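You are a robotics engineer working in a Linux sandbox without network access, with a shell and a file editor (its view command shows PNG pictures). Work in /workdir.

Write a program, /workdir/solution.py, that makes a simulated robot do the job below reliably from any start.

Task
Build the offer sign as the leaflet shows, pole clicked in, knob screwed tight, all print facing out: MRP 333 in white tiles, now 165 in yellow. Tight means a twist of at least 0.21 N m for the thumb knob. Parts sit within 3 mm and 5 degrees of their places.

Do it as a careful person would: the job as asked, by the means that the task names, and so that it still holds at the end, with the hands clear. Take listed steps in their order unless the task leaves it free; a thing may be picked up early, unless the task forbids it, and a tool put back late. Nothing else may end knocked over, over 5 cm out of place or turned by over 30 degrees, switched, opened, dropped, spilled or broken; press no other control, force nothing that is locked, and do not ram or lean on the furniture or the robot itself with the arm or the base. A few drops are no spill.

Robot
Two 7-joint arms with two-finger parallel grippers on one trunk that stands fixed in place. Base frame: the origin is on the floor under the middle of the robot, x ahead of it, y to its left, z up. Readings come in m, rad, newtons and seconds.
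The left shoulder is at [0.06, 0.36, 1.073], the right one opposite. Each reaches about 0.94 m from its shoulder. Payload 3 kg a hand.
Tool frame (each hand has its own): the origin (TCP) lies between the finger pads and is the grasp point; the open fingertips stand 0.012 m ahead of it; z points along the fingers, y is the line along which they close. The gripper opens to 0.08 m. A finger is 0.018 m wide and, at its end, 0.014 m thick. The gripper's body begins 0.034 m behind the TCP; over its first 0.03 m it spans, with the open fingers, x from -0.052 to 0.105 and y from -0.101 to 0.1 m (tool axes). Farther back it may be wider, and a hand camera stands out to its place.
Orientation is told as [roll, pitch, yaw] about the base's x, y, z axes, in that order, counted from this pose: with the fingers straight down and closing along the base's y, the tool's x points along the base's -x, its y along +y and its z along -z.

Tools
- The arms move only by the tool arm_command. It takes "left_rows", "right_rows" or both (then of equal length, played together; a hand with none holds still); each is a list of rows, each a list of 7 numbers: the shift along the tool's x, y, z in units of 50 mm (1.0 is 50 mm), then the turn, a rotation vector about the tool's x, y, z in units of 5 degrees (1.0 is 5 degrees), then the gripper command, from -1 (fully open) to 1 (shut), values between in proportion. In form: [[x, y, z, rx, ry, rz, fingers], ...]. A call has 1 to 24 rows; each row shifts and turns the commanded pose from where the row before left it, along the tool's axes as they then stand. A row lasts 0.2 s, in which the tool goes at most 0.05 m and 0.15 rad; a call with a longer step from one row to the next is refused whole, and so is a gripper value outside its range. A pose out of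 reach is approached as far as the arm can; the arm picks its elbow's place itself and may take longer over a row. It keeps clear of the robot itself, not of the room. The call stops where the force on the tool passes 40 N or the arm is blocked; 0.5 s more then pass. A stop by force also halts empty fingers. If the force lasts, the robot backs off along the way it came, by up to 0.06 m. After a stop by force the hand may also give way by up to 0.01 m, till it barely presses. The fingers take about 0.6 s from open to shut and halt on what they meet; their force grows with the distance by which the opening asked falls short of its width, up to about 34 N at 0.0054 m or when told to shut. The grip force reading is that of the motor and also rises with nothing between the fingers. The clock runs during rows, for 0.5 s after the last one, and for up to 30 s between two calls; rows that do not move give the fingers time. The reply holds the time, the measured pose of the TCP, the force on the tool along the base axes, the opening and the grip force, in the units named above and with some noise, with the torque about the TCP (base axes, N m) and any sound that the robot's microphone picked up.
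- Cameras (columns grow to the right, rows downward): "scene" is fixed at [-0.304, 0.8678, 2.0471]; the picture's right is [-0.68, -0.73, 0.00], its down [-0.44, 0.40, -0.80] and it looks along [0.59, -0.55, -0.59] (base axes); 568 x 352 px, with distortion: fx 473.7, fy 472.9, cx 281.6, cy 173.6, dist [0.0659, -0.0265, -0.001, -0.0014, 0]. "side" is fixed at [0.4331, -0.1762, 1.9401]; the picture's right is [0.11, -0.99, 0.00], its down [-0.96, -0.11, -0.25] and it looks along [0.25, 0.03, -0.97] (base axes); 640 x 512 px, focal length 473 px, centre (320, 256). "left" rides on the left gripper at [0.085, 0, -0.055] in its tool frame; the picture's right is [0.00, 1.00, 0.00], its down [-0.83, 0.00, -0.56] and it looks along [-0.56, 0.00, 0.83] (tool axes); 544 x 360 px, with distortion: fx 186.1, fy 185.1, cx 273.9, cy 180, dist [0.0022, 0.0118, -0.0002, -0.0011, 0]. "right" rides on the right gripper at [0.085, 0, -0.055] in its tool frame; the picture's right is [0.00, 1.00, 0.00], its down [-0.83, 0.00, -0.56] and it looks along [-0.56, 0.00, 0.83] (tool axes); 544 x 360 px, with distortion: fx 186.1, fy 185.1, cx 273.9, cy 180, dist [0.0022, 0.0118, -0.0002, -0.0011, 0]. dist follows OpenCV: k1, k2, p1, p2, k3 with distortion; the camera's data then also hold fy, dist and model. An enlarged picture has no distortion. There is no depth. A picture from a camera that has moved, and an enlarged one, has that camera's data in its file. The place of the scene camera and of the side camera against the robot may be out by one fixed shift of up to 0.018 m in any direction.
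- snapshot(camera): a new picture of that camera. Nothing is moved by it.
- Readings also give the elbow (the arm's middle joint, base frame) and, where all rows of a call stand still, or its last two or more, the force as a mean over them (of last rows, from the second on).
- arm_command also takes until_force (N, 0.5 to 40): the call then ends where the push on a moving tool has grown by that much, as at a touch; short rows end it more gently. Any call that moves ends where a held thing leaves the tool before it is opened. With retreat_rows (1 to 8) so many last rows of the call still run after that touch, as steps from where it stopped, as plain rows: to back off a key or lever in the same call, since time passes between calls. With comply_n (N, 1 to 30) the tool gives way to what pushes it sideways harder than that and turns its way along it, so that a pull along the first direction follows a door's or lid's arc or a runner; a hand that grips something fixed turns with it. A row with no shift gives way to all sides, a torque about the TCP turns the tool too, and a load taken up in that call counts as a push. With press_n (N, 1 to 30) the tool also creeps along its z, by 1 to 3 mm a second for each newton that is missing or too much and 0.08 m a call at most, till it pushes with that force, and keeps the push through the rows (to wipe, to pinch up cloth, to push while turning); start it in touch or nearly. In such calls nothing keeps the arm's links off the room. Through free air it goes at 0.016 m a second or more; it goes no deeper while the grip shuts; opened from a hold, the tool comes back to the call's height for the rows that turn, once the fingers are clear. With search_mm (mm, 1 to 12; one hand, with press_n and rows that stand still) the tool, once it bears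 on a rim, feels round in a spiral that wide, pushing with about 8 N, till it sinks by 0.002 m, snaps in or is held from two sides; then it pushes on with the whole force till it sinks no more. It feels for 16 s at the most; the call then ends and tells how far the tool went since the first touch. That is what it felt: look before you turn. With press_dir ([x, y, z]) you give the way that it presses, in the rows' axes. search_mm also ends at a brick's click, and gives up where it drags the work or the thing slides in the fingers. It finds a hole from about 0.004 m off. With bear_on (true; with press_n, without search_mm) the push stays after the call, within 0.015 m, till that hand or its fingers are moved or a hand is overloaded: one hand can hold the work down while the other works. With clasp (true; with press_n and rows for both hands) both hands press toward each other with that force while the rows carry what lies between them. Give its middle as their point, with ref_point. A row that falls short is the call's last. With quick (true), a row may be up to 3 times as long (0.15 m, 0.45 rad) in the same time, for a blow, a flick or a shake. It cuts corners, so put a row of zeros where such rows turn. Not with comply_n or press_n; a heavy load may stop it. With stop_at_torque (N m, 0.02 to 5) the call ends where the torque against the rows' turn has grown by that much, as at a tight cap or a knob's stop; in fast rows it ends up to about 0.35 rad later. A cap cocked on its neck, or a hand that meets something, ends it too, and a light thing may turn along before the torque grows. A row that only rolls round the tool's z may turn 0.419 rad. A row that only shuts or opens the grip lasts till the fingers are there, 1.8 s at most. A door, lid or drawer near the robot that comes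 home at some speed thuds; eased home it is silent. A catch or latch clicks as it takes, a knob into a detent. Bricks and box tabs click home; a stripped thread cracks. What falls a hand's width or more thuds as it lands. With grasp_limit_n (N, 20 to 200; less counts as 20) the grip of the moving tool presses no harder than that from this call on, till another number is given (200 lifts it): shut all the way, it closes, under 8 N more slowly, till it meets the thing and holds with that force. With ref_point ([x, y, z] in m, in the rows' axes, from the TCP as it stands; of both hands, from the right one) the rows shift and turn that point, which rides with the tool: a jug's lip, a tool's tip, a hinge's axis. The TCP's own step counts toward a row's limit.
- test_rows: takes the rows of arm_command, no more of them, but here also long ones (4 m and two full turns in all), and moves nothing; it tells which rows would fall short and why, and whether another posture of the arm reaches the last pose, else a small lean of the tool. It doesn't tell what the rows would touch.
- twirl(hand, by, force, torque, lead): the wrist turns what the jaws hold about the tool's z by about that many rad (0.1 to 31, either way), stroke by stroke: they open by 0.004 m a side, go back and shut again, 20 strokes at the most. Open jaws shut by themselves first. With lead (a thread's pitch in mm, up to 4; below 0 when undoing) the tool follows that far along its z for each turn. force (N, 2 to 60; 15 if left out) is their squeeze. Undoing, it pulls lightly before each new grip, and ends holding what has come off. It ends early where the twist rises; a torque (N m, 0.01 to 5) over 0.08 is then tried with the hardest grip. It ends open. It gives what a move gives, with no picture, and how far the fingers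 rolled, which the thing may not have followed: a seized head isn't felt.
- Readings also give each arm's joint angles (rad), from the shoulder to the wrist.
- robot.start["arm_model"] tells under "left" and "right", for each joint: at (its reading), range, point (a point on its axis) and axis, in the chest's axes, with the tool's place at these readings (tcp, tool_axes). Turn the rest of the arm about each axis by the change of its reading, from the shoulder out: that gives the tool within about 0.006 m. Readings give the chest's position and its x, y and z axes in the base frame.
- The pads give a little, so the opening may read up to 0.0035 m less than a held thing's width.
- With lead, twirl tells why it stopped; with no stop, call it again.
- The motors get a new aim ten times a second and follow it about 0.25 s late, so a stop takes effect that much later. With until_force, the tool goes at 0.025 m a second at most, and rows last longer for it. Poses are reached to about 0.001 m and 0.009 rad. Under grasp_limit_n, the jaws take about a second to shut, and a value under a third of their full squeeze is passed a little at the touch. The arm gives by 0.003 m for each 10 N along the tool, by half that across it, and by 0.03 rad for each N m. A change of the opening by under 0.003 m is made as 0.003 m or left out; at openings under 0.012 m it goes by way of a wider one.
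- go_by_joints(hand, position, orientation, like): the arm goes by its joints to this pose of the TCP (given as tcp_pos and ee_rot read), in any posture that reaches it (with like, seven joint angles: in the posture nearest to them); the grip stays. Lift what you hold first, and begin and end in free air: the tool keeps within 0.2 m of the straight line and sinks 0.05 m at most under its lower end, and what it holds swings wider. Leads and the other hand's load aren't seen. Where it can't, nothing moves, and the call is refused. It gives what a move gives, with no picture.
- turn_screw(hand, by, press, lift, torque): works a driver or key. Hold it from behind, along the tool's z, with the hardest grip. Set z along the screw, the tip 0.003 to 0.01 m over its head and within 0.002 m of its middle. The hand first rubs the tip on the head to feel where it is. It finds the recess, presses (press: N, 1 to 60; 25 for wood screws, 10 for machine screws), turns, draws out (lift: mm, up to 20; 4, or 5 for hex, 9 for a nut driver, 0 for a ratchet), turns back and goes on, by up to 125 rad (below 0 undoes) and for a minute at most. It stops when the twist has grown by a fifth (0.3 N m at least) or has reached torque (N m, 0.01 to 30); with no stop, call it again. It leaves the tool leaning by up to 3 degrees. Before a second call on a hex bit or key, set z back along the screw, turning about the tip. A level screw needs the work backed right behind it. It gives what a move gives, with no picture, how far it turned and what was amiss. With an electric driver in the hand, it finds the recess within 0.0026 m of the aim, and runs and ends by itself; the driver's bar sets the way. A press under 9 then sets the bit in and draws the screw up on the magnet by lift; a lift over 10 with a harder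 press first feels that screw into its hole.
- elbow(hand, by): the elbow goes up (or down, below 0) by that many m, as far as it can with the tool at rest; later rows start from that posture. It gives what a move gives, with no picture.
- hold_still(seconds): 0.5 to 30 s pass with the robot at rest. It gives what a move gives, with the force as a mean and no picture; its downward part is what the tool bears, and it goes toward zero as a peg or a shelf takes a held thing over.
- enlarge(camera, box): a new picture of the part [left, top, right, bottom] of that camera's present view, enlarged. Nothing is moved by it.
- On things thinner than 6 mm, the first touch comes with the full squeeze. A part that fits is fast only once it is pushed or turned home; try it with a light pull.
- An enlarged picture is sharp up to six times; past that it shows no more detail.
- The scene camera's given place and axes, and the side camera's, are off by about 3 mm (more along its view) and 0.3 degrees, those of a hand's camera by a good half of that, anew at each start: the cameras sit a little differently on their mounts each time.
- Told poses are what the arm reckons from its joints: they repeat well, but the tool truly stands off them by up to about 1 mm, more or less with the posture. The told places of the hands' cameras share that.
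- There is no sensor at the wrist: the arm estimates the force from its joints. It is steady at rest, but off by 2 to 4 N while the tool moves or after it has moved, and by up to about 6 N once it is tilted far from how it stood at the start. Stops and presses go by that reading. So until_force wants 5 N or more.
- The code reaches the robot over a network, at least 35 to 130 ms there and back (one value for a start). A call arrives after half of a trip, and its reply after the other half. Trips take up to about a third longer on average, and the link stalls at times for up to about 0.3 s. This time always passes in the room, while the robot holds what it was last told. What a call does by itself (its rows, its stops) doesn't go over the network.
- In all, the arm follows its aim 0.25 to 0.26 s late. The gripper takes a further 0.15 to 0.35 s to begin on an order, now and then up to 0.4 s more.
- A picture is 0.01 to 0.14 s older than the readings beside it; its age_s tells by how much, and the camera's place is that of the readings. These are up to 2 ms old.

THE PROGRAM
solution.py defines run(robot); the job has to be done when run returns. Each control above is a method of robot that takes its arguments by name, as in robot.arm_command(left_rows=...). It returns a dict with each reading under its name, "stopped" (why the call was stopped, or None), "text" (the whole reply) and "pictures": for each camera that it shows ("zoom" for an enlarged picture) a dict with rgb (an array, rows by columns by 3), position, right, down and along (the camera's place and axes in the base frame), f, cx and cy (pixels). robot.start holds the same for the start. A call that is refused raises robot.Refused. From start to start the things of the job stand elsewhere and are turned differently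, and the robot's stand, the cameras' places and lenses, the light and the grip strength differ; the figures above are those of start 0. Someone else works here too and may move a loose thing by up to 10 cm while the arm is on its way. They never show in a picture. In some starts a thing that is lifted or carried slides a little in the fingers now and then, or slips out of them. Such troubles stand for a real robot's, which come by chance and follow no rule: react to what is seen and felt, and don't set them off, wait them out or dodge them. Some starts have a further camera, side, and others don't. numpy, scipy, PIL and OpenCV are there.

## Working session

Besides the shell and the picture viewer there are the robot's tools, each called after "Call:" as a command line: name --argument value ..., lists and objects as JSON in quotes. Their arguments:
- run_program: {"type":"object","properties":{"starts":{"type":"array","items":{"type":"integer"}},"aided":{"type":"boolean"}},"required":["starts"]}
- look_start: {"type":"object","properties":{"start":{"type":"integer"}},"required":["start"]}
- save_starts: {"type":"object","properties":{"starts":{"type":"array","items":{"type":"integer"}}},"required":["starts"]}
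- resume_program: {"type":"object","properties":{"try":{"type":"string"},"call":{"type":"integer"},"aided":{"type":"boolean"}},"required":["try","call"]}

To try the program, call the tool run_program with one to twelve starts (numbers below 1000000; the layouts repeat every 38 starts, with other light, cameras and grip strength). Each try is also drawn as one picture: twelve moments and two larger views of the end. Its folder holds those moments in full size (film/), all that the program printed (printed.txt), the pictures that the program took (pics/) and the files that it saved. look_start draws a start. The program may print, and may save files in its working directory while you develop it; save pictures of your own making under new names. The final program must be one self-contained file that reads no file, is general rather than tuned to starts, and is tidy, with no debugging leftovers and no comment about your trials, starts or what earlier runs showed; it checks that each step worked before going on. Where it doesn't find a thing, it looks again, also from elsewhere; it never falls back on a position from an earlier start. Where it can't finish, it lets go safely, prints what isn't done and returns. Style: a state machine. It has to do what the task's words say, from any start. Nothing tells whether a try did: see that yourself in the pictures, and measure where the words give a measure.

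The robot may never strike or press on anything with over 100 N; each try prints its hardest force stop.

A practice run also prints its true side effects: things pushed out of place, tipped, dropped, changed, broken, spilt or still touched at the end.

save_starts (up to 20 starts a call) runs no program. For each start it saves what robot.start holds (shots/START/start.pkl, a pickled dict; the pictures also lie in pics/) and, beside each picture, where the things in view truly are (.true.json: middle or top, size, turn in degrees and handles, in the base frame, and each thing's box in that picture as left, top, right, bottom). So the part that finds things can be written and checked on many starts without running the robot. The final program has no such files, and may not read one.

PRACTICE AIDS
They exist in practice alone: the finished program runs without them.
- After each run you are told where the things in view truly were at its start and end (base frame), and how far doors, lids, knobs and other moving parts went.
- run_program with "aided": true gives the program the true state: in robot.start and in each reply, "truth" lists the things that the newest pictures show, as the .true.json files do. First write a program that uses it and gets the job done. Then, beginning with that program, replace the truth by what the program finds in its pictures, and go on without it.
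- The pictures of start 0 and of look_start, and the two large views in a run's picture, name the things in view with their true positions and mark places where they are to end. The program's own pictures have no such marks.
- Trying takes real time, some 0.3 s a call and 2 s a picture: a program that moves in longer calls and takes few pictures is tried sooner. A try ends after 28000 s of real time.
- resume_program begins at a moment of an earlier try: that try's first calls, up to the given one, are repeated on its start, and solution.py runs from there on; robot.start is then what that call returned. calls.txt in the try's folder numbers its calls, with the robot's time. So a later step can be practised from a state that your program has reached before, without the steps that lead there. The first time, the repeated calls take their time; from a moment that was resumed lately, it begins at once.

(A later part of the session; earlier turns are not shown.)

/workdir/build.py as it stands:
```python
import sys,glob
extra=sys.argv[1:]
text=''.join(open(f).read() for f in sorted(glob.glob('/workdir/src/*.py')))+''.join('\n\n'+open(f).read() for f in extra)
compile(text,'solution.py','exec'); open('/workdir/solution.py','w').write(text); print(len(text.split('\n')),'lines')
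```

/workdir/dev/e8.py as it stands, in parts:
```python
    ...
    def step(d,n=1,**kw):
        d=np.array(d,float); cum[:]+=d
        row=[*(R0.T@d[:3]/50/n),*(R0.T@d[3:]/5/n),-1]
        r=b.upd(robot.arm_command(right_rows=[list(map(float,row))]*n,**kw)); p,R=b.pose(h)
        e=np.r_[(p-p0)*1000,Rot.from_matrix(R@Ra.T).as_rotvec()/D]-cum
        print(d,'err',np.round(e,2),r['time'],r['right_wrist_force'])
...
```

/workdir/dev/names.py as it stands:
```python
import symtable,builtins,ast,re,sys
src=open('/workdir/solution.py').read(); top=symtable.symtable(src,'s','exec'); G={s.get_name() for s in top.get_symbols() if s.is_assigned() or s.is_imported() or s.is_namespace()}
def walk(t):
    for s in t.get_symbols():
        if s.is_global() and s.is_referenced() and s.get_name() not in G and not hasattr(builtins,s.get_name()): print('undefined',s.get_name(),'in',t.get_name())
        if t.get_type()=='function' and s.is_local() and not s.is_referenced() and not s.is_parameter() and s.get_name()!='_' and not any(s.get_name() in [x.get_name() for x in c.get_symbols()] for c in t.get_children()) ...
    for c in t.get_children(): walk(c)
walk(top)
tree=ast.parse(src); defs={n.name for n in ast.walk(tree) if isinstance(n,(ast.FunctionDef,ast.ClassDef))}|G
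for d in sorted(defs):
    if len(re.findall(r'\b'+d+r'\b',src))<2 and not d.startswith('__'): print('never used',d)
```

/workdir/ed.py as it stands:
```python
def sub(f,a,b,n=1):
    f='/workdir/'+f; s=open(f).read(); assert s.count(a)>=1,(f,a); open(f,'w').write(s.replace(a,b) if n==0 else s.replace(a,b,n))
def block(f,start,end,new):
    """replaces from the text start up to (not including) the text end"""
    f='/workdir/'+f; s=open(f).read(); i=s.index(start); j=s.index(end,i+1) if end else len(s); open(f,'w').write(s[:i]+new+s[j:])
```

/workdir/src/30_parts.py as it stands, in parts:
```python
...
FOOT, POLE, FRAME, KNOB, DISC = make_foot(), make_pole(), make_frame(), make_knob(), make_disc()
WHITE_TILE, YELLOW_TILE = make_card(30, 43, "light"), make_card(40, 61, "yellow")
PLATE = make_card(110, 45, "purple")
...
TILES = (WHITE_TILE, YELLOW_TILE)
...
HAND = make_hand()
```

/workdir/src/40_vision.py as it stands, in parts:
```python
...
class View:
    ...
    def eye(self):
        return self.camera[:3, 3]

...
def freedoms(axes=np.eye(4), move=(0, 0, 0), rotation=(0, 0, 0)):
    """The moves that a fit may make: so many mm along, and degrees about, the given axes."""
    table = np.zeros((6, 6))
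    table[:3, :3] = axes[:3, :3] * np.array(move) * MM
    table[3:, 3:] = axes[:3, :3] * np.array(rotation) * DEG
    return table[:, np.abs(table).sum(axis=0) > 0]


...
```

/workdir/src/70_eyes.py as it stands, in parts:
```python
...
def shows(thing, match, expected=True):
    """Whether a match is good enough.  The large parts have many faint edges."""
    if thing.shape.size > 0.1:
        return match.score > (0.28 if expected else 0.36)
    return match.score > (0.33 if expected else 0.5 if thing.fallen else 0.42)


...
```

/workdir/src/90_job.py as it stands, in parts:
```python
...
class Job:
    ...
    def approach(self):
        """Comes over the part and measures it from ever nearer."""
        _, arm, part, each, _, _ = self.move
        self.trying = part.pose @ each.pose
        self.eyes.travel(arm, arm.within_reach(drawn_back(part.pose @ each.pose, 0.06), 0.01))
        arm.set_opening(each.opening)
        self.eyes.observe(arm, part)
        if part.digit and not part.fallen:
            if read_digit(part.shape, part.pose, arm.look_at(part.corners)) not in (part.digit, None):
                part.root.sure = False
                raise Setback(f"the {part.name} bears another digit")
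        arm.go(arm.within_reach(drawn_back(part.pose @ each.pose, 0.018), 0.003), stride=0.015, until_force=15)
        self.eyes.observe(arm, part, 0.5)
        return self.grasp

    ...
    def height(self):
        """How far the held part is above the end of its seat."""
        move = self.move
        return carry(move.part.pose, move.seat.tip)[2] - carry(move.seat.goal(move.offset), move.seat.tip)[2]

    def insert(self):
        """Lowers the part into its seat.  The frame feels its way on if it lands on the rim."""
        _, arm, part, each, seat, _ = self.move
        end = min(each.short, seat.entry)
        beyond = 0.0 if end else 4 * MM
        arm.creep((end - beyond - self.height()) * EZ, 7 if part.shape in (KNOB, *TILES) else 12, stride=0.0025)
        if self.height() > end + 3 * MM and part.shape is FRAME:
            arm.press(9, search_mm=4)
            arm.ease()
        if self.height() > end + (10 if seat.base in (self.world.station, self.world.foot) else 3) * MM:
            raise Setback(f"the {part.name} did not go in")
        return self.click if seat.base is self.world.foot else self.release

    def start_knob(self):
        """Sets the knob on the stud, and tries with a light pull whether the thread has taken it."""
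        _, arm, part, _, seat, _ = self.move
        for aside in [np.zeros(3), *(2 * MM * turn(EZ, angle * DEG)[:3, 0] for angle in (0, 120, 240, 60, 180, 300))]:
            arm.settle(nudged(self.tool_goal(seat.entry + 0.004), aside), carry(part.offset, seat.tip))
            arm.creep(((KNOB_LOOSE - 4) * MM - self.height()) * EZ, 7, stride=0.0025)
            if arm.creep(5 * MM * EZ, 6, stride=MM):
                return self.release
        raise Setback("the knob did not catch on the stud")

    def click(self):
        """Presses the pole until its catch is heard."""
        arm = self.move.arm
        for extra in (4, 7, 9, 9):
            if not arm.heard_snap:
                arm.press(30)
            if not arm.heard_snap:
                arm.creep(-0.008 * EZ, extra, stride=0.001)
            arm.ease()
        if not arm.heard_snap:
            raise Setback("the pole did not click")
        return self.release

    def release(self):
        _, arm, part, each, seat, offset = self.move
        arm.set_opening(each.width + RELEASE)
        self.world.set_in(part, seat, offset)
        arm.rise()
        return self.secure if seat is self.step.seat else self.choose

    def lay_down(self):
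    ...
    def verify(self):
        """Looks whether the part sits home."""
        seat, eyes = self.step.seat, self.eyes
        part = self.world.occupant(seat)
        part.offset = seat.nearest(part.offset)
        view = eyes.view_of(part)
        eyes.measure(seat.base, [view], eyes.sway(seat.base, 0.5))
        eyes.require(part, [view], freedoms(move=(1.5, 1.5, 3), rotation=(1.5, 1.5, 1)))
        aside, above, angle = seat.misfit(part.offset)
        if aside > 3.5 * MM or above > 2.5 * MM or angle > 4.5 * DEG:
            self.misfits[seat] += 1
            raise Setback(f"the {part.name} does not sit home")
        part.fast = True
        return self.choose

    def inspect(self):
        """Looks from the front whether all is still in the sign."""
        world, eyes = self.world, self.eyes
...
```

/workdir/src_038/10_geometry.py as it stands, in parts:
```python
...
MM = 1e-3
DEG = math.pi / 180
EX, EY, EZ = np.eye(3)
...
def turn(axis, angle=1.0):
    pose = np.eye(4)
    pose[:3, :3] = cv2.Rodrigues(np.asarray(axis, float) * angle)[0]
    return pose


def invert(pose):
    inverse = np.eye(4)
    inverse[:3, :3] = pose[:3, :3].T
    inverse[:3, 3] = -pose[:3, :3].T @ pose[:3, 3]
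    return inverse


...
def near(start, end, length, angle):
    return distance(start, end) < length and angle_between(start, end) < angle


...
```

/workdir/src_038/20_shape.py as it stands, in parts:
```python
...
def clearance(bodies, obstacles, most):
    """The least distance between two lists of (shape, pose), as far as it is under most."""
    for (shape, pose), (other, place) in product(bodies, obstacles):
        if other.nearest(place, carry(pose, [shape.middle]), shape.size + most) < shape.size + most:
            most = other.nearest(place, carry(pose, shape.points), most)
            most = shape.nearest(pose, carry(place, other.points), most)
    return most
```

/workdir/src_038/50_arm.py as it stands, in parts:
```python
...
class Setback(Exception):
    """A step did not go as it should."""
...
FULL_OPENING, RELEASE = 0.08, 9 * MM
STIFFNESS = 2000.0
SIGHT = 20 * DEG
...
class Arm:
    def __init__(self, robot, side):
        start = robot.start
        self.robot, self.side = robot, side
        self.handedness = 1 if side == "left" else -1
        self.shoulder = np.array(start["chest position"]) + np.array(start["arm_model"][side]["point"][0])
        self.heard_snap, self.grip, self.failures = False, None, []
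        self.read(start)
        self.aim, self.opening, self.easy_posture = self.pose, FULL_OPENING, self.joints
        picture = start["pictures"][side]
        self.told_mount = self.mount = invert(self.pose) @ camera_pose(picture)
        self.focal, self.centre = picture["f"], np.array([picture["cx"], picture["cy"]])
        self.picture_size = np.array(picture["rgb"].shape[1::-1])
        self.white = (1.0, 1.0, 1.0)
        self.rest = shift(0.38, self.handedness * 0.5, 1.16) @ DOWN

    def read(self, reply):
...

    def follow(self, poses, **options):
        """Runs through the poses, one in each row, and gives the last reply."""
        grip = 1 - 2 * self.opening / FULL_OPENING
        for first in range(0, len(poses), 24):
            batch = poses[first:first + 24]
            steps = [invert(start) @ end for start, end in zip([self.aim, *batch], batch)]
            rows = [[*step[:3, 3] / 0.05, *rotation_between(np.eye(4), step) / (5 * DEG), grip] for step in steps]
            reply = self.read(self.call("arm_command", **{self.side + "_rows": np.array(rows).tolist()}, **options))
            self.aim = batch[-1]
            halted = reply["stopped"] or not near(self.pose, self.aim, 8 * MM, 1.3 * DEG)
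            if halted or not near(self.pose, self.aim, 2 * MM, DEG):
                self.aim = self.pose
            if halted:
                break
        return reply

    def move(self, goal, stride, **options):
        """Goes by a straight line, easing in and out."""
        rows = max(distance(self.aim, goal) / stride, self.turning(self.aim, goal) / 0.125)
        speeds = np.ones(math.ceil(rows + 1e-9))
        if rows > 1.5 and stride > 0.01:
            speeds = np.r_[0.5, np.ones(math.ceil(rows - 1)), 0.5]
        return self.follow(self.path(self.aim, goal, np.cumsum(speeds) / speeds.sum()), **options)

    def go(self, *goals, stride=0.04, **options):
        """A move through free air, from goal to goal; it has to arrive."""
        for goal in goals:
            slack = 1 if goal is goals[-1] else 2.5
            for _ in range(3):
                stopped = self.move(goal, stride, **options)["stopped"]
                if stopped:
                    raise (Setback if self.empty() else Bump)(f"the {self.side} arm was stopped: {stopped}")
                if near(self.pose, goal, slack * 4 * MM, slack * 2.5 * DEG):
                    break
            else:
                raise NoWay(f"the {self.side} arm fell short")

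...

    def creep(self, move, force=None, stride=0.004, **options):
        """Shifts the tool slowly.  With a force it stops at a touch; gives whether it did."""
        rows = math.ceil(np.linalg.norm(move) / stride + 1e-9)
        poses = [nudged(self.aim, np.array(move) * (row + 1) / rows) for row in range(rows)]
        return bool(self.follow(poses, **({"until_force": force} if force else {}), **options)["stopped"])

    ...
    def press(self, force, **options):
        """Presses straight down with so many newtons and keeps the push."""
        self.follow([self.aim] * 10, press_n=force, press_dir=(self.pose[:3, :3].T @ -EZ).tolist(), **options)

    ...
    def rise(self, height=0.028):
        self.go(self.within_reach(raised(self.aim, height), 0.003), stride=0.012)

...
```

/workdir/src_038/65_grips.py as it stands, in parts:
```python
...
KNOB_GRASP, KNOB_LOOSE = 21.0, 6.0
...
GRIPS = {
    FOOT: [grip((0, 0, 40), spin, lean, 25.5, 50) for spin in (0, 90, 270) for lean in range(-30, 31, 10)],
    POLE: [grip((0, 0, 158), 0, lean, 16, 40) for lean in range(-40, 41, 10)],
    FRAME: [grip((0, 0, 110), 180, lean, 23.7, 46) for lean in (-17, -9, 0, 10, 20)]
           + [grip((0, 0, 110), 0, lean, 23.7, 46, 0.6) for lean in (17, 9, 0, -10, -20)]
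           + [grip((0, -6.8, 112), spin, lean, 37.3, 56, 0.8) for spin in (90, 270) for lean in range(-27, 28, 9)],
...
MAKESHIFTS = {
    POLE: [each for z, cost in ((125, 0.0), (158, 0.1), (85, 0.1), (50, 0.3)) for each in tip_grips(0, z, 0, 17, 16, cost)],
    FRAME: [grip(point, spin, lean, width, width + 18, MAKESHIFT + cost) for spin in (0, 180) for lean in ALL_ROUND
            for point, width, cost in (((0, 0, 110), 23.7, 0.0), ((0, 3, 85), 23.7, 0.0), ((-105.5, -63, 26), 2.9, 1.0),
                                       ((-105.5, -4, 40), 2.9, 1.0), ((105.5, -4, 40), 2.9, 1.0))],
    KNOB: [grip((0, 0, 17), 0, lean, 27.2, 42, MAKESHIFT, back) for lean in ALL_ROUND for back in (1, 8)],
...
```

```bash
cd /workdir && cat src/65_grips.py src/67_plans.py
```

```text
# ---------------------------------------------------------------------------
# Grips: the usual ones, and makeshifts for parts that have fallen.
# ---------------------------------------------------------------------------

MAKESHIFT = 2.5
KNOB_GRASP, KNOB_LOOSE = 21.0, 6.0
ALL_ROUND = range(-180, 180, 15)

# pose: the tool in the part's axes.  short: how far above the end of a slot the part has to be let go.
# feel: how far past the pose the fingertips feel for what the part lies on.
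Grip = namedtuple("Grip", "pose width opening cost short feel")


def grip(point, spin, lean, width, opening, cost=0.0, back=0.0, roll=0.0, short=0.0, feel=0.0):
    """With no spin or roll the fingers close along the part's x, and the camera and the lean are to its front."""
    pose = at(point) @ turn(EY, roll * DEG) @ turn(EZ, spin * DEG) @ turn(EX, lean * DEG)
    pose = pose @ turn(EZ, math.pi / 2) @ DOWN @ at((0, 0, -back))
    return Grip(pose, width * MM, opening * MM, cost, short * MM, feel * MM)


def tip_depth(lean):
    """How many mm the fingertips reach below the TCP when the fingers lean by so many degrees."""
    sine, cosine = abs(math.sin(lean * DEG)), math.cos(lean * DEG)
    return max(5.5 * sine + 12 * cosine, 8.9 * sine + 9.3 * cosine)


def edge_grips(width, height, opening):
    """A tile in a row is held by the upper ends of its sides, so that the fingers clear its neighbours."""
    return [grip((0, 2.5 - 12 * math.sin(lean * DEG), height - 8 + tip_depth(lean)), 0, lean, width - 1, opening,
                 (abs(lean - 28) - lean) / 100, short=9) for lean in (28, 21, 35, 42, 49)]


def face_grips(point, cost=0.0, back=0.0, leans=range(-45, 46, 9), short=0.0):
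    """A card is pinched by its faces, with the TCP drawn back from the point along the fingers."""
    return [grip(point, spin, way * lean, 3.5, 16, cost, back, short=short)
            for spin, way in ((90, 1), (270, -1)) for lean in leans]


def knob_grips():
    """Round its head: from above, from the side of the boss, or with the very tips of the fingers."""
    above = [((0, 0, KNOB_GRASP), lean, 0, 0.0) for lean in (0, 10, 20, 27, 34, 40)]
    aside = [((0, 0, 17), lean, 2.5, 0.2) for lean in (40, 50)]
    below = [((0, 0, 11), lean, 2.5, 0.2) for lean in (130, 140)]
    tips = [((0, 0, 17), lean, 8, 0.8) for lean in (30, 35, 40, 45, 52, 59)]
    return [grip(point, 0, side * lean, 27.2, 46, cost, back)
            for point, lean, back, cost in above + aside + below + tips for side in {1, -1}]


def tip_grips(x, z, roll, width, thickness=3.8, cost=0.0):
    """A part that lies flat is taken across its width with the fingertips."""
    grips, hover = [], 0.6 + thickness / 3.8
    for face, tilt, (spin, way) in product((1, -1), (0, 20, -20, 31, -31, 38, -38, 46, -46), ((0, 1), (180, -1))):
        point = (x, face * (thickness / 2 - hover - tip_depth(tilt)), z)
        grips.append(grip(point, spin, way * face * (90 - tilt), width - 1, min(width + 9, 79.5), MAKESHIFT + cost,
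                          roll=roll, short=9 * (thickness < 5), feel=hover + 1.4))
    return grips


def card_makeshifts(width, height):
    """Across a card that lies flat, and by the faces at any corner or side of one that stands or leans."""
    grips = []
    for span, length, roll in ((width, height, 0), (height, width, 90)):
        for inset, cost in ((length / 2, 0.0), (11, 0.1), (1.5, 0.5)) if span < 72 else ():
            for along in {length / 2 - inset, inset - length / 2}:
                grips += tip_grips(*((along, height / 2) if roll else (0, height / 2 + along)), roll, span, cost=cost)
    for x, z in set(product((-1, 0, 1), repeat=2)) - {(0, 0)}:
        leans = [lean for lean in ALL_ROUND if abs(wrapped(lean * DEG - math.atan2(x, z))) < 62 * DEG]
        grips += face_grips((x * (width / 2 - 3), 0, height / 2 + z * (height / 2 - 3)), MAKESHIFT, leans=leans, short=9)
    return grips


GRIPS = {
    FOOT: [grip((0, 0, 40), spin, lean, 25.5, 50) for spin in (0, 90, 270) for lean in range(-30, 31, 10)],
    POLE: [grip((0, 0, 158), 0, lean, 16, 40) for lean in range(-40, 41, 10)],
    FRAME: [grip((0, 0, 110), 180, lean, 23.7, 46) for lean in (-17, -9, 0, 10, 20)]
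           + [grip((0, 0, 110), 0, lean, 23.7, 46, 0.6) for lean in (17, 9, 0, -10, -20)]
           + [grip((0, -6.8, 112), spin, lean, 37.3, 56, 0.8) for spin in (90, 270) for lean in range(-27, 28, 9)],
    KNOB: knob_grips(),
    YELLOW_TILE: edge_grips(40, 61, 42.7) + face_grips((0, 0, 58), 0.5),
    WHITE_TILE: edge_grips(30, 43, 38) + face_grips((0, 0, 42), 0.5),
    PLATE: [each for x in (0, 12, -12, 25, -25, -38) for each in face_grips((x, 0, 42), abs(x) / 100)],
    DISC: face_grips((0, 0, 55), back=16),
}
MAKESHIFTS = {
    POLE: [each for z, cost in ((125, 0.0), (158, 0.1), (85, 0.1), (50, 0.3)) for each in tip_grips(0, z, 0, 17, 16, cost)],
    FRAME: [grip(point, spin, lean, width, width + 18, MAKESHIFT + cost) for spin in (0, 180) for lean in ALL_ROUND
            for point, width, cost in (((0, 0, 110), 23.7, 0.0), ((0, 3, 85), 23.7, 0.0), ((-105.5, -63, 26), 2.9, 1.0),
                                       ((-105.5, -4, 40), 2.9, 1.0), ((105.5, -4, 40), 2.9, 1.0))],
    KNOB: [grip((0, 0, 17), 0, lean, 27.2, 42, MAKESHIFT, back) for lean in ALL_ROUND for back in (1, 8)],
    YELLOW_TILE: card_makeshifts(40, 61),
    WHITE_TILE: card_makeshifts(30, 43),
    PLATE: card_makeshifts(110, 45),
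    DISC: [each for roll in (0, 22, -22, 44, -44) for each in tip_grips(0, 55, roll, 72, cost=abs(roll) / 100)]
          + face_grips((0, 0, 55), MAKESHIFT, 27, range(-135, 136, 15), 9) + face_grips((0, 0, 4), MAKESHIFT, 0, range(120, 241, 15)),
}


# ---------------------------------------------------------------------------
# Plans: which arm moves a part with which grip, and where it stops on the way.
# ---------------------------------------------------------------------------

MOST_LEAN, MOST_CHECKS = 61 * DEG, 2500

# offset: the part's end pose in the axes of the seat's base.  With no seat the part is just laid on the table.
Move = namedtuple("Move", "cost arm part grip seat offset")


def strain(arm, poses, rise, least_spare=10 * MM, most_cant=0.12):
    """How hard it is for the arm to stand at each pose and to rise from it; infinite where it cannot."""
    lean, cant, twist = np.arccos(np.clip(-poses[..., 2, 2], -1, 1)), abs(poses[..., 2, 1]), abs(arm.twist(poses))
    spare = np.minimum(arm.spare_reach(poses), arm.spare_reach(shift(z=rise) @ poses))
    cost = 12 * np.maximum(0.04 - spare, 0) + np.maximum(twist - TWIST_RANGE + 0.3, 0) + 0.02 * twist + 0.3 * lean + cant
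    for failed in arm.failures:
        there = np.linalg.norm(poses[..., :3, 3] - failed[:3, 3], axis=-1) < 0.02
        cost = cost + 0.6 * (there & (np.sum(poses[..., :3, :3] * failed[:3, :3], axis=(-1, -2)) > 1 + 2 * math.cos(8 * DEG)))
    return np.where((lean < MOST_LEAN) & (cant < most_cant) & (spare > least_spare) & (twist < TWIST_RANGE), cost, np.inf)


def clear_of_table(world, poses):
    """A quick test for many poses: whether the hand stays above the table or in front of it."""
    local = invert(world.station.pose) @ poses
    back, height = (local[..., axis, :3] @ HAND.corners.T + local[..., axis, 3:] for axis in (1, 2))
    return ((height > 0) | (back < TABLE_FRONT * MM)).all(axis=-1)


def roomy(world, arm, pose, opening, *but):
    """Whether the hand has room at this pose, and on its way there from above."""
    return all(world.room(arm, drawn_back(pose, length), opening, *but) > 0.4 * MM for length in (0, 0.012, 0.025))


class Relay:
    """The ways to bring a part into one of the goals, at once or from stop to stop.

    Its tables hold the cost of taking the part and of putting it down, by place, arm, grip and spin.
    Place 0 is where the part is.  Whether the hand has room is checked only along the cheapest way."""

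    def __init__(self, world, part, stops, goals, grips):
        self.world, self.part, self.seats = world, part, [None, *stops, *goals]
        self.ends = np.array([seat in goals for seat in self.seats])
        holder = part.base if part.base in world.arms else None
        self.grips = [holder.grip._replace(pose=invert(part.offset), cost=0.0), *grips] if holder else grips
        self.spins = np.array(spins_of(part.shape))
        self.places = np.array([part.pose, *(seat.goal(seat.offsets[0]) for seat in self.seats[1:])])
        self.tools = self.places[:, None, None] @ self.spins @ np.array([each.pose for each in self.grips])[:, None]
        put = np.stack([strain(arm, self.tools, goals[0].entry + 0.012) for arm in world.arms], axis=1)
        take = put.copy()
        take[0] = [strain(arm, self.tools[0], part.lift, 4 * MM, 0.6) for arm in world.arms]
        take += 1 + np.array([each.cost for each in self.grips])[:, None]
        put[0] = take[self.ends] = np.inf
        for place, tools in enumerate(self.tools):
            sunk = ~clear_of_table(world, tools)
            take[place][:, sunk] = put[place][:, sunk] = np.inf
        self.tables, self.checked = {"take": take, "put": put}, set()
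        if holder:
            in_hand = (0, world.arms.index(holder), 0, 0)
            take[0], take[in_hand] = np.inf, 0.0
            self.checked.add(("take", in_hand))

    def cheapest(self):
        """The cost of the cheapest way, and its entries in the tables."""
        take, put = self.tables["take"], self.tables["put"]
        takes, puts = take.min(axis=3), put.min(axis=3)
        ahead, before = np.where(self.ends, 0.0, np.inf), None
        while not np.array_equal(ahead, before):
            onward = puts + ahead[:, None, None]
            totals = takes + onward.min(axis=0)
            ahead, before = np.minimum(ahead, totals.min(axis=(1, 2))), ahead
        place, entries = 0, []
        while 0 < ahead[place] < np.inf:
            hand = np.unravel_index(totals[place].argmin(), totals[place].shape)
            entries.append(("take", (place, *hand, take[place][hand].argmin())))
            place = onward[(slice(None), *hand)].argmin()
            entries.append(("put", (place, *hand, put[place][hand].argmin())))
        return ahead[0], entries

    def has_room(self, kind, index):
        place, arm, number, spin = index
        each = self.grips[number]
        short = 0.0 if kind == "take" else min(each.short, self.seats[place].entry) if self.seats[place].entry else 2 * MM
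        tool = drawn_back(raised(self.tools[place, number, spin], short), each.feel / 2 * (place == 0))
        with self.world.supposing():
            self.part.attach(None, raised(self.places[place], short))
            return roomy(self.world, self.world.arms[arm], tool, each.opening if kind == "take" else each.width + RELEASE)

    def first_move(self):
        for _ in range(MOST_CHECKS):
            cost, entries = self.cheapest()
            if not entries:
                break
            unchecked = [entry for entry in (entries[0], *entries[:0:-1]) if entry not in self.checked]
            if not unchecked:
                (_, arm, number, taken), (place, _, _, put) = entries[0][1], entries[1][1]
                each, seat = self.grips[number], self.seats[place]
                return Move(cost, self.world.arms[arm], self.part, each._replace(pose=self.spins[taken] @ each.pose),
                            seat, seat.offsets[0] @ self.spins[put] @ invert(self.spins[taken]))
            kind, index = unchecked[0]
            self.checked.add((kind, index))
            if not self.has_room(kind, index):
                self.tables[kind][index] = np.inf
        return None


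def store_stops(world, part):
    """The free places in the holders in which a part can wait to be taken anew."""
    shape, stands = part.shape, [((0, 0, 0), 0)]
    base, places = {WHITE_TILE: (world.rack, RACK_WHITE + RACK_YELLOW), YELLOW_TILE: (world.rack, RACK_YELLOW),
                    PLATE: (world.holder, [HOLDER_PLATE]), DISC: (world.holder, [HOLDER_DISC, HOLDER_PLATE]),
                    POLE: (world.holder, [HOLDER_POLE])}.get(shape, (None, []))
    if shape is PLATE:
        stands += [((55, 0, 22.5), 90), ((-55, 0, 22.5), -90)]
    seats = [Seat(base, shape, at(place) @ turn(EZ, spin) @ turn(EY, roll * DEG) @ invert(at(tip)),
                  SOCKET_DEPTH if shape is POLE else SLOT_DEPTH, tip)
             for place, (tip, roll), spin in product(places, stands, (0, math.pi) if shape in CARDS else (0,))]
    return [seat for seat in seats if world.clear_for(part, seat.goal(seat.offsets[0]), base)]


def free_spots(world, part):
    """The freest spots of the table: one for each arm, and one for both."""
    others = world.bodies(part, world.station)
    spots = world.table_spots(np.arange(-0.3, 0.9, 0.04), (-0.055, -0.015, 0.025))
    gaps = np.array([clearance([(KNOB, shift(*spot))], others, part.shape.size + 0.05) for spot in spots])
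    spans = [np.linalg.norm(spots - arm.shoulder, axis=1) for arm in world.arms]
    return spots[list({np.argmax(gaps - 0.25 * span) for span in (*spans, np.maximum(*spans) * 2)})]


def off_the_edge(world, shape, pose):
    """The pose, moved back as far as need be for the shape to lie well within the table's edge."""
    front = carry(invert(world.station.pose) @ pose, shape.corners)[:, 1].min()
    return nudged(pose, world.station.pose[:3, 1] * max(TABLE_FRONT * MM + 0.015 - front, 0))


def table_stops(world, part):
    """Ways to lay a part down on the table."""
    poses = [off_the_edge(world, part.shape, shift(*spot) @ rest)
             for spot in free_spots(world, part) for rest in ways_to_rest(part.shape, part.shape is KNOB)]
    return [world.bare_place(part.shape, pose) for pose in poses if world.clear_for(part, raised(pose, 6 * MM))]


def next_move(world, parts, seat, makeshift=True):
    """The move that brings one of the parts into the seat, or to a stop on the way there, or None."""
    usual = GRIPS[seat.shape]
    stages = [(usual, []), (usual, [table_stops if seat.shape is KNOB else store_stops])]
    if makeshift:
        stages.append((usual + MAKESHIFTS[seat.shape], [store_stops, table_stops]))
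    for grips, kinds in stages:
        moves = [Relay(world, part, [stop for kind in kinds for stop in kind(world, part)], [seat], grips).first_move()
                 for part in parts]
        if any(moves):
            return min(filter(None, moves), key=lambda move: move.cost)
    return None


def clearing_move(world, parts, seat):
    """A move that sets the frame, the disc or the plate aside, if it keeps the hands from the parts; or None."""
    loose = [thing for thing in (world.frame, world.disc, world.plate) if thing not in parts and thing.root is not world.foot]
    for group in [*combinations(loose, 1), *combinations(loose, 2)]:
        with world.supposing():
            for thing in group:
                thing.attach(None, None)
            in_the_way = next_move(world, parts, seat)
        for thing in group if in_the_way else ():
            stops = table_stops(world, thing)
            move = stops and Relay(world, thing, [], stops, GRIPS[thing.shape] + MAKESHIFTS[thing.shape]).first_move()
            if move:
                return move
    return None


def rough_grips(part, chance):
    """Random tool poses whose pads have all of the part between them in one of its directions, give or take a turn.

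    Also gives the openings that they need, and how poor their hold is."""
    shape = part.shape
    low, high = shape.corners.min(axis=0), shape.corners.max(axis=0)
    body = chance.uniform(low, high, (600, 3))
    body = np.vstack([body[shape.depth(np.eye(4), body) < 0], shape.points[thinned(np.arange(len(shape.points)), 300)]])
    angles = np.c_[chance.choice(ALL_ROUND, 4000) + chance.normal(0, 3, 4000), chance.uniform(-1, 1, (4000, 2)) * (32, 52)]
    tools = np.tile(DOWN, (4000, 1, 1))
    tools[:, :3, :3] = Rotation.from_euler("ZXY", angles, degrees=True).as_matrix() @ DOWN[:3, :3]
    axes = part.pose[:3, :3].T @ tools[:, :3, :3]
    points = chance.choice(shape.points, 4000) - (axes @ chance.uniform((-5, 0, -2), (5, 0, 8), (4000, 3))[..., None])[..., 0] * MM
    local = (body - points[:, None]) @ axes
    between = (abs(local[..., 0]) < 7.5 * MM) & (abs(local[..., 2] - 2 * MM) < 7.5 * MM)
    nearest = abs(axes[..., 1]).argmax(axis=1)
    (first, last), (start, end) = ((values.min(axis=1, where=between, initial=1), values.max(axis=1, where=between, initial=-1))
                                   for values in (local[..., 1], body.T[nearest]))
    tools[:, :3, 3] = carry(part.pose, points + axes[..., 1] * (first + last)[:, None] / 2)
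    skews, openings = np.arccos(abs(axes[..., 1]).max(axis=1)), last - first + chance.uniform(4, 12, 4000) * MM
    good = (skews < 35 * DEG) & (end - start > 0.85 * (high - low)[nearest]) & (openings < FULL_OPENING)
    return tools[good], openings[good], skews[good] + len(body) / 100 / between[good].sum(axis=1)


def fishing_move(world, part, chance):
    """A move that gets hold of a part anyhow, so that it can be laid down in the open; or None."""
    tools, openings, costs = (np.concatenate(column) for column in zip(*(rough_grips(part, chance) for _ in range(12))))
    fingers = finger_shape(0).points[finger_shape(0).points[:, 2] > -0.03]
    fingers = fingers[thinned(np.arange(len(fingers)), 120)]
    points = (fingers + np.sign(fingers * EY) * openings[:, None, None] / 2) @ np.swapaxes(tools[:, :3, :3], 1, 2)
    points += tools[:, None, :3, 3]
    gaps = np.min([shape.depth(place, points).min(axis=1) for shape, place in world.bodies()
                   if shape.nearest(place, [part.middle], 0.2) < part.shape.size + 0.06], axis=0)
    costs += np.where((gaps > 0) & clear_of_table(world, tools), np.maximum(1 - gaps / (3 * MM), 0), np.inf)
    costs = costs + [strain(arm, tools, part.lift, 4 * MM, 0.6) for arm in world.arms]
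    for side, number in zip(*np.unravel_index(np.argsort(costs, axis=None)[:MOST_CHECKS], costs.shape)):
        arm, tool, opening = world.arms[side], tools[number], openings[number]
        if costs[side, number] < np.inf and roomy(world, arm, tool, opening) and all(
                world.room(arm, tool, gap, part) > 0 for gap in np.arange(opening - 0.012, 0, -0.012)):
            each = Grip(invert(part.pose) @ tool, opening - 4 * MM, opening, MAKESHIFT, 0.0, 2 * MM)
            return Move(costs[side, number], arm, part, each, None, None)
    return None


def laying_stand(world, arm):
    """The arm's pose with its load just above a free spot of the table, and as flat as may be."""
    part, stands = world.load_of(arm), []
    for spot, yaw, lean in product(free_spots(world, part), ALL_ROUND, range(-45, 46, 15)):
        pose = turn(EZ, yaw * DEG) @ turn(EY, lean * DEG) @ DOWN @ part.offset
        heights = carry(pose, part.shape.corners)[:, 2]
        pose = nudged(pose, spot + 0.022 * EZ - np.append(carry(pose, part.shape.middle)[:2], heights.min()))
        pose = off_the_edge(world, part.shape, pose) @ invert(part.offset)
        stands.append((strain(arm, pose, 0.02) + 12 * np.ptp(heights) + arm.length(arm.pose, pose), pose))
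    for cost, pose in sorted(stands, key=lambda stand: stand[0]):
        if cost < math.inf and world.room(arm, raised(pose, -0.012), min(arm.gap + RELEASE, FULL_OPENING)) > 3 * MM:
            return pose
    raise NoWay(f"there is no room to lay the {part.name} down")


def twirl_stand(arms, knob):
    """The arm that best turns a knob whose seat is at this pose, and its upright pose for that."""
    pose = shift(*knob[:3, 3]) @ at((0, 0, KNOB_LOOSE + KNOB_GRASP)) @ DOWN
    arm = max(arms, key=lambda arm: arm.spare_reach(pose))
    return arm, nudged(pose, rotation=-arm.twist(pose) * EZ)


def pressing_stand(world, card):
    """An arm, and its pose with the shut fingertips on the top of a card."""
    top, stands = carry(card.pose, (0, 0, card.shape.corners[:, 2].max())), []
    for arm, each in product(world.arms, GRIPS[card.shape]):
        pose = card.pose @ each.pose
        tips = carry(pose, finger_shape(0).corners)
        pose = nudged(pose, top - tips[tips[:, 2] < tips[:, 2].min() + 0.3 * MM].mean(axis=0))
        stands.append((strain(arm, pose, 0.02, 4 * MM) + distance(arm.pose, pose) + angle_between(arm.pose, pose), arm, pose))
    for cost, arm, pose in sorted(stands, key=lambda stand: stand[0]):
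        if cost < math.inf and roomy(world, arm, pose, 0.0, card):
            return arm, pose
    raise NoWay(f"no hand can press the {card.name} home")


def foot_pulls(world):
    """The free level shifts of the foot after which a hand can turn the knob, the best first."""
    foot, pulls = world.foot, []
    others = world.bodies(world.station, *world.family(foot))
    for pull in product(np.arange(0, -0.13, -0.008), (0, 0.02, -0.02), [0.0]):
        way = [(FOOT, nudged(foot.pose, np.array(pull) * share)) for share in (0.25, 0.5, 0.75, 1)]
        end, length = way[-1][1], float(np.linalg.norm(pull))
        overhang = max(TABLE_FRONT * MM - carry(invert(world.station.pose) @ end, FOOT.corners)[:, 1].min(), 0)
        if not length or overhang < 0.02 and clearance(way, others, 0.01) > 0.007:
            knob = end @ at(POLE_IN_FOOT) @ at(FRAME_ON_POLE) @ at(KNOB_ON_FRAME)
            bother = 13 * length + 0.2 * bool(length) + 4 * abs(pull[1]) + 30 * overhang
            pulls.append((float(strain(*twirl_stand(world.arms, knob), 0.006)) + bother, pull))
    return [np.array(pull) for cost, pull in sorted(pulls) if cost < math.inf]
```

```bash
cd /workdir && python3 - <<'E'
from ed import *
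block('src/90_job.py','    def start_knob(self):','    def click(self):','''    def start_knob(self):
        """Sets the knob on the stud with a light push.  If it lands on the stud's rim, it feels its way on.

        The push is not ended by a touch, because the hand would give way and draw the knob off again."""
        arm = self.move.arm
        if arm.creep(((KNOB_LOOSE - 2) * MM - self.height()) * EZ, stride=0.002):
            raise Setback("the knob met something over the stud")
        if self.height() > (KNOB_LOOSE + 1.2) * MM:
            arm.press(9, search_mm=3)
            self.world.foot.sure = False
        return self.release

''')
sub('src/90_job.py','''        arm.rise()
        return self.secure if seat is self.step.seat else self.choose
''','''        arm.rise()
        return self.choose
''')
sub('src/90_job.py','''        part.fast = True
        return self.choose
''','''        part.fast = True
        for arm in self.arms:
            arm.wary = False
        return self.choose
''')
sub('src/50_arm.py','self.heard_snap, self.grip, self.failures = False, None, []','self.heard_snap, self.wary, self.grip, self.failures = False, False, None, []')
block('src/50_arm.py','    def go(self, *goals','                if near(self.pose, goal, slack','''    def go(self, *goals, stride=0.04, touch=None):
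        """A move through free air, from goal to goal; it has to arrive.  After a bump it is slow and ends at a touch."""
        for goal in goals:
            slack = 1 if goal is goals[-1] else 2.5
            for _ in range(3):
                stopped = self.move(goal, stride, touch or WARY_TOUCH * self.wary)["stopped"]
                if stopped:
                    bumped = "left the tool" not in stopped
                    self.wary |= bumped
                    raise (Bump if bumped else Setback)(f"the {self.side} arm was stopped: {stopped}")
''')
sub('src/50_arm.py','    def move(self, goal, stride, **options):','    def move(self, goal, stride, touch):')
sub('src/50_arm.py','np.cumsum(speeds) / speeds.sum()), **options)','np.cumsum(speeds) / speeds.sum()), touch)')
sub('src/50_arm.py','''    def follow(self, poses, **options):
        """Runs through the poses, one in each row, and gives the last reply."""
        grip = 1 - 2 * self.opening / FULL_OPENING
''','''    def follow(self, poses, touch=None, **options):
        """Runs through the poses, one in each row, or up to a touch of so many newtons.  Gives the last reply."""
        grip = 1 - 2 * self.opening / FULL_OPENING
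        if touch:
            options["until_force"] = touch
''')
sub('src/50_arm.py','''    def creep(self, move, force=None, stride=0.004, **options):
        """Shifts the tool slowly.  With a force it stops at a touch; gives whether it did."""''','''    def creep(self, move, touch=None, stride=0.004):
        """Shifts the tool slowly.  Gives whether it was stopped."""''')
sub('src/50_arm.py','''self.follow(poses, **({"until_force": force} if force else {}), **options)["stopped"]''','''self.follow(poses, touch)["stopped"]''')
sub('src/50_arm.py','STIFFNESS = 2000.0','STIFFNESS, WARY_TOUCH = 2000.0, 18')
sub('src/90_job.py','stride=0.015, until_force=15)','stride=0.015, touch=15)')
sub('src/90_job.py','7 if part.shape in (KNOB, *TILES) else 12','7 if part.shape in TILES else 12')
E
grep -n "until_force\|\.move(\|creep(.*=" src/*.py | cut -c1-170; cat dev/drops.py; grep -h "stopped in row" runs/03*/log.txt | sed 's/.*hand): //' | cut -c1-50 | sort | uniq -c | sort -rn | head; grep -h "SETBACK the .* arm was stopped" runs/03*/log.txt | sed 's/.*stopped: //; s/stopped in row [0-9]* ([a-z]* hand)//; s/[0-9.]\+/N/g' | cut -c1-140 | sort | uniq -c | sort -rn
```

```text
src/50_arm.py:144:            options["until_force"] = touch
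src/50_arm.py:171:                stopped = self.move(goal, stride, touch or WARY_TOUCH * self.wary)["stopped"]
src/50_arm.py:191:    def creep(self, move, touch=None, stride=0.004):
src/90_job.py:203:        if not arm.creep(down * (down @ (end - arm.pose)[:3, 3]), 8, stride=0.002 if feel else 0.004):
src/90_job.py:229:        if arm.creep(lift * EZ, 30, stride=0.006):
src/90_job.py:237:        arm.creep(self.pull + 5 * MM * unit(self.pull), 30, stride=0.006)
src/90_job.py:240:        arm.creep(0.05 * EZ, stride=0.02)
src/90_job.py:289:        arm.creep((end - beyond - self.height()) * EZ, 7 if part.shape in TILES else 12, stride=0.0025)
src/90_job.py:302:        if arm.creep(((KNOB_LOOSE - 2) * MM - self.height()) * EZ, stride=0.002):
src/90_job.py:316:                arm.creep(-0.008 * EZ, extra, stride=0.001)
src/90_job.py:396:        arm.creep(-0.018 * EZ, 12, stride=0.003)
src/90_job.py:446:                if world.room(arm, arm.pose, arm.gap) > 8 * MM or arm.creep(0.012 * EZ, 20, stride=0.006):
src/90_job.py:474:                arm.creep(0.06 * EZ, 20, stride=0.01)
# practice only: opens the fingers in mid-carry, to exercise the recovery
import zlib as _zlib
_D={'armed':None,'todo':None}
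DROP_WEIGHTS=[1,1,1,1,1,1,1,1,1,1,1]; DROP_COUNT=4
_carry=Job.carry
def carry_(self):
    if _D['todo'] is None:
        _D['rng']=np.random.default_rng(_zlib.crc32(self.arms[0].robot.start['pictures']['left']['rgb'].tobytes())); p=np.array(DROP_WEIGHTS,float)
        todo=sorted(_D['rng'].choice(11,DROP_COUNT,replace=False,p=p/p.sum()).tolist()); log('DROPS',todo); _D['todo']=[self.steps[n] for n in todo]
    if self.step in _D['todo']: _D['todo'].remove(self.step); _D['armed']=self.move.arm; _D['left']=int(_D['rng'].integers(2,13))
    try: return _carry(self)
    finally: _D['armed']=None
carry_.__name__='carry'; Job.carry=carry_
_route=World.route
def route(self,arm,goal):
    way=_route(self,arm,goal)
    if _D['armed'] is arm:
        rows=sum(max(distance(a,b)/.04,arm.turning(a,b)/.125)+1 for a,b in zip([arm.aim,*way],way)); _D['left']=min(_D['left'],max(1,int(rows*.8)))
        log('      route rows %.0f'%rows,[(p[:3,3]/MM).round(0).tolist() for p in [arm.aim,*way]])
    return way
World.route=route
_follow=Arm.follow
def follow(self,poses,**k):
    if _D['armed'] is not self: return _follow(self,poses,**k)
    if len(poses)<_D['left']: _D['left']-=len(poses); return _follow(self,poses,**k)
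    _D['armed']=None; n=_D['left']; poses=poses[:n+2]
    steps=[invert(a)@b for a,b in zip([self.aim,*poses],poses)]; wide=1-2*min(self.gap+.012,.08)/.08
    rows=[[*s[:3,3]/.05,*rotation_between(np.eye(4),s)/(5*DEG),wide if i>=n-2 else 1] for i,s in enumerate(steps)]
    self.call('arm_command',**{self.side+'_rows':np.array(rows).tolist()})
    r=self.read(self.call('arm_command',**{self.side+'_rows':[[0,0,0,0,0,0,1]]})); self.aim=poses[-1]
    log('   FORCED DROP at',poses[min(n,len(poses)-1)][:3,3]/MM,'gap',self.gap); return dict(r,stopped='the held thing left the tool')
Arm.follow=follow
_give_up=Job.give_up
def give_up(self):
    r=_give_up(self)
    if self.step not in self.steps[3:]: return r
    log('   SKIPPED',self.step.name)
    for part in self.candidates(self.step):
        if part.fallen: part.attach(None,None); part.digit='x'; part.sure=True
    gone=self.step; self.steps.remove(gone)
    if gone.digit=='3' and sum(len(self.candidates(s)) for s in self.steps[-3:-2])<sum(s.digit=='3' and not self.done(s) for s in self.steps): return r
    return self.choose
give_up.__name__='give_up'; Job.give_up=give_up
     10 the held thing left the tool; the commanded pose i
      4 the arm was blocked (forearm on something outside)
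      2 the force on the tool passed its limit at 68 N (th
      2 the force on the tool passed its limit at 48 N (th
      2 it sank and bears again, or is held from two sides
      1 touch; the commanded pose now'] [6.7, 1.9, -1.0] 0
      1 touch; the commanded pose now'] [5.3, 1.0, 3.2] 0.
      1 touch; the commanded pose now'] [4.8, 5.6, 2.0] 0.
      1 touch; the commanded pose now'] [4.8, -2.3, -1.2] 
      1 touch; the commanded pose now'] [4.8, -1.1, -1.7] 
     42 the held thing left the tool 
     19 : the force on the tool passed its limit at N N (the readings are from after the stop); the commanded pose is now the measured one 
     10 : the held thing left the tool; the commanded pose is now the measured one 
      4 : the arm was blocked (forearm on something outside); the commanded pose is now the measured one 
```

```bash
cd /workdir && sed -i 's/def follow(self,poses,\*\*k):/def follow(self,poses,*a,**k):/; s/_follow(self,poses,\*\*k)/_follow(self,poses,*a,**k)/g' dev/drops.py && python3 - <<'E'
exec(open('/workdir/dev/core.py').read())
for shape in (FRAME,POLE,KNOB,YELLOW_TILE,DISC,PLATE):
    g=GRIPS[shape][min(2,len(GRIPS[shape])-1)]; off=invert(g.pose); tool=np.eye(4)
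    print([a for a in range(-84,85,7) if clearance([(shape,tool@turn(EY,a*DEG)@off)],[(HAND,tool)],0.0)>-8*MM])
bad=[(s,i) for s in GRIPS if s is not FOOT for i,g in enumerate(GRIPS[s]+MAKESHIFTS[s]) if clearance([(s,invert(g.pose))],[(HAND,np.eye(4))],0.0)<=-8*MM]
print(len(bad),{id(s) for s,i in bad}=={id(FRAME)}, [i<len(GRIPS[s]) for s,i in bad].count(True))
E
python3 build.py dev/trace.py && python3 dev/names.py | head; rm -rf src_039; cp -r src src_039
```

```text
[-84, -77, -70, -63, -56, -49, -42, -35, -28, -21, -14, -7, 0, 7, 14, 21, 28, 35, 42, 49, 56, 63, 70, 77, 84]
[-84, -77, -70, -63, -56, -49, -42, -35, -28, -21, -14, -7, 0, 7, 14, 21, 28, 35, 42, 49, 56, 63, 70, 77, 84]
[-84, -77, -70, -63, -56, -49, -42, -35, -28, -21, -14, -7, 0, 7, 14, 21, 28, 35, 42, 49, 56, 63, 70, 77, 84]
[-84, -77, -70, -63, -56, -49, -42, -35, -28, -21, -14, -7, 0, 7, 14, 21, 28, 35, 42, 49, 56, 63, 70, 77, 84]
[-84, -77, -70, -63, -56, -49, -42, -35, -28, -21, -14, -7, 0, 7, 14, 21, 28, 35, 42, 49, 56, 63, 70, 77, 84]
[-28, -21, -14, -7, 0, 7, 14, 21, 28, 35, 42, 49, 56, 63, 70, 77, 84]
184 False 8
2986 lines
unused side in finger_marks
unused grain in gradients
unused grad_x in edge_map
unused grad_y in edge_map
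unused points in exposure
unused rough in find
unused level in find
unused blurs in fit
unused feet in relief
unused ring in scatter
```

```bash
cd /workdir && python3 - <<'E'
from ed import *
block('src/70_eyes.py','            swung, doubt = tool','        if not shows(part, match):\n            raise Setback(f"the {part.name} does not show in the hand")','''            if abs(angle) <= 21 or best < 0.45:
                slid = fit_from(tool @ turn(EY, angle * DEG) @ part.offset, freedom=freedoms(tool, (7, 0.7, 7), (0.7, 4, 0.7)))
                credit = slid.score - 0.04 - abs(angle) / 400
                if credit > best:
                    match, best = slid, credit
''')
E
python3 build.py dev/trace.py && python3 dev/names.py | grep -v unused; rm -rf src_039; cp -r src src_039
```

```text
2986 lines
never used resume
```

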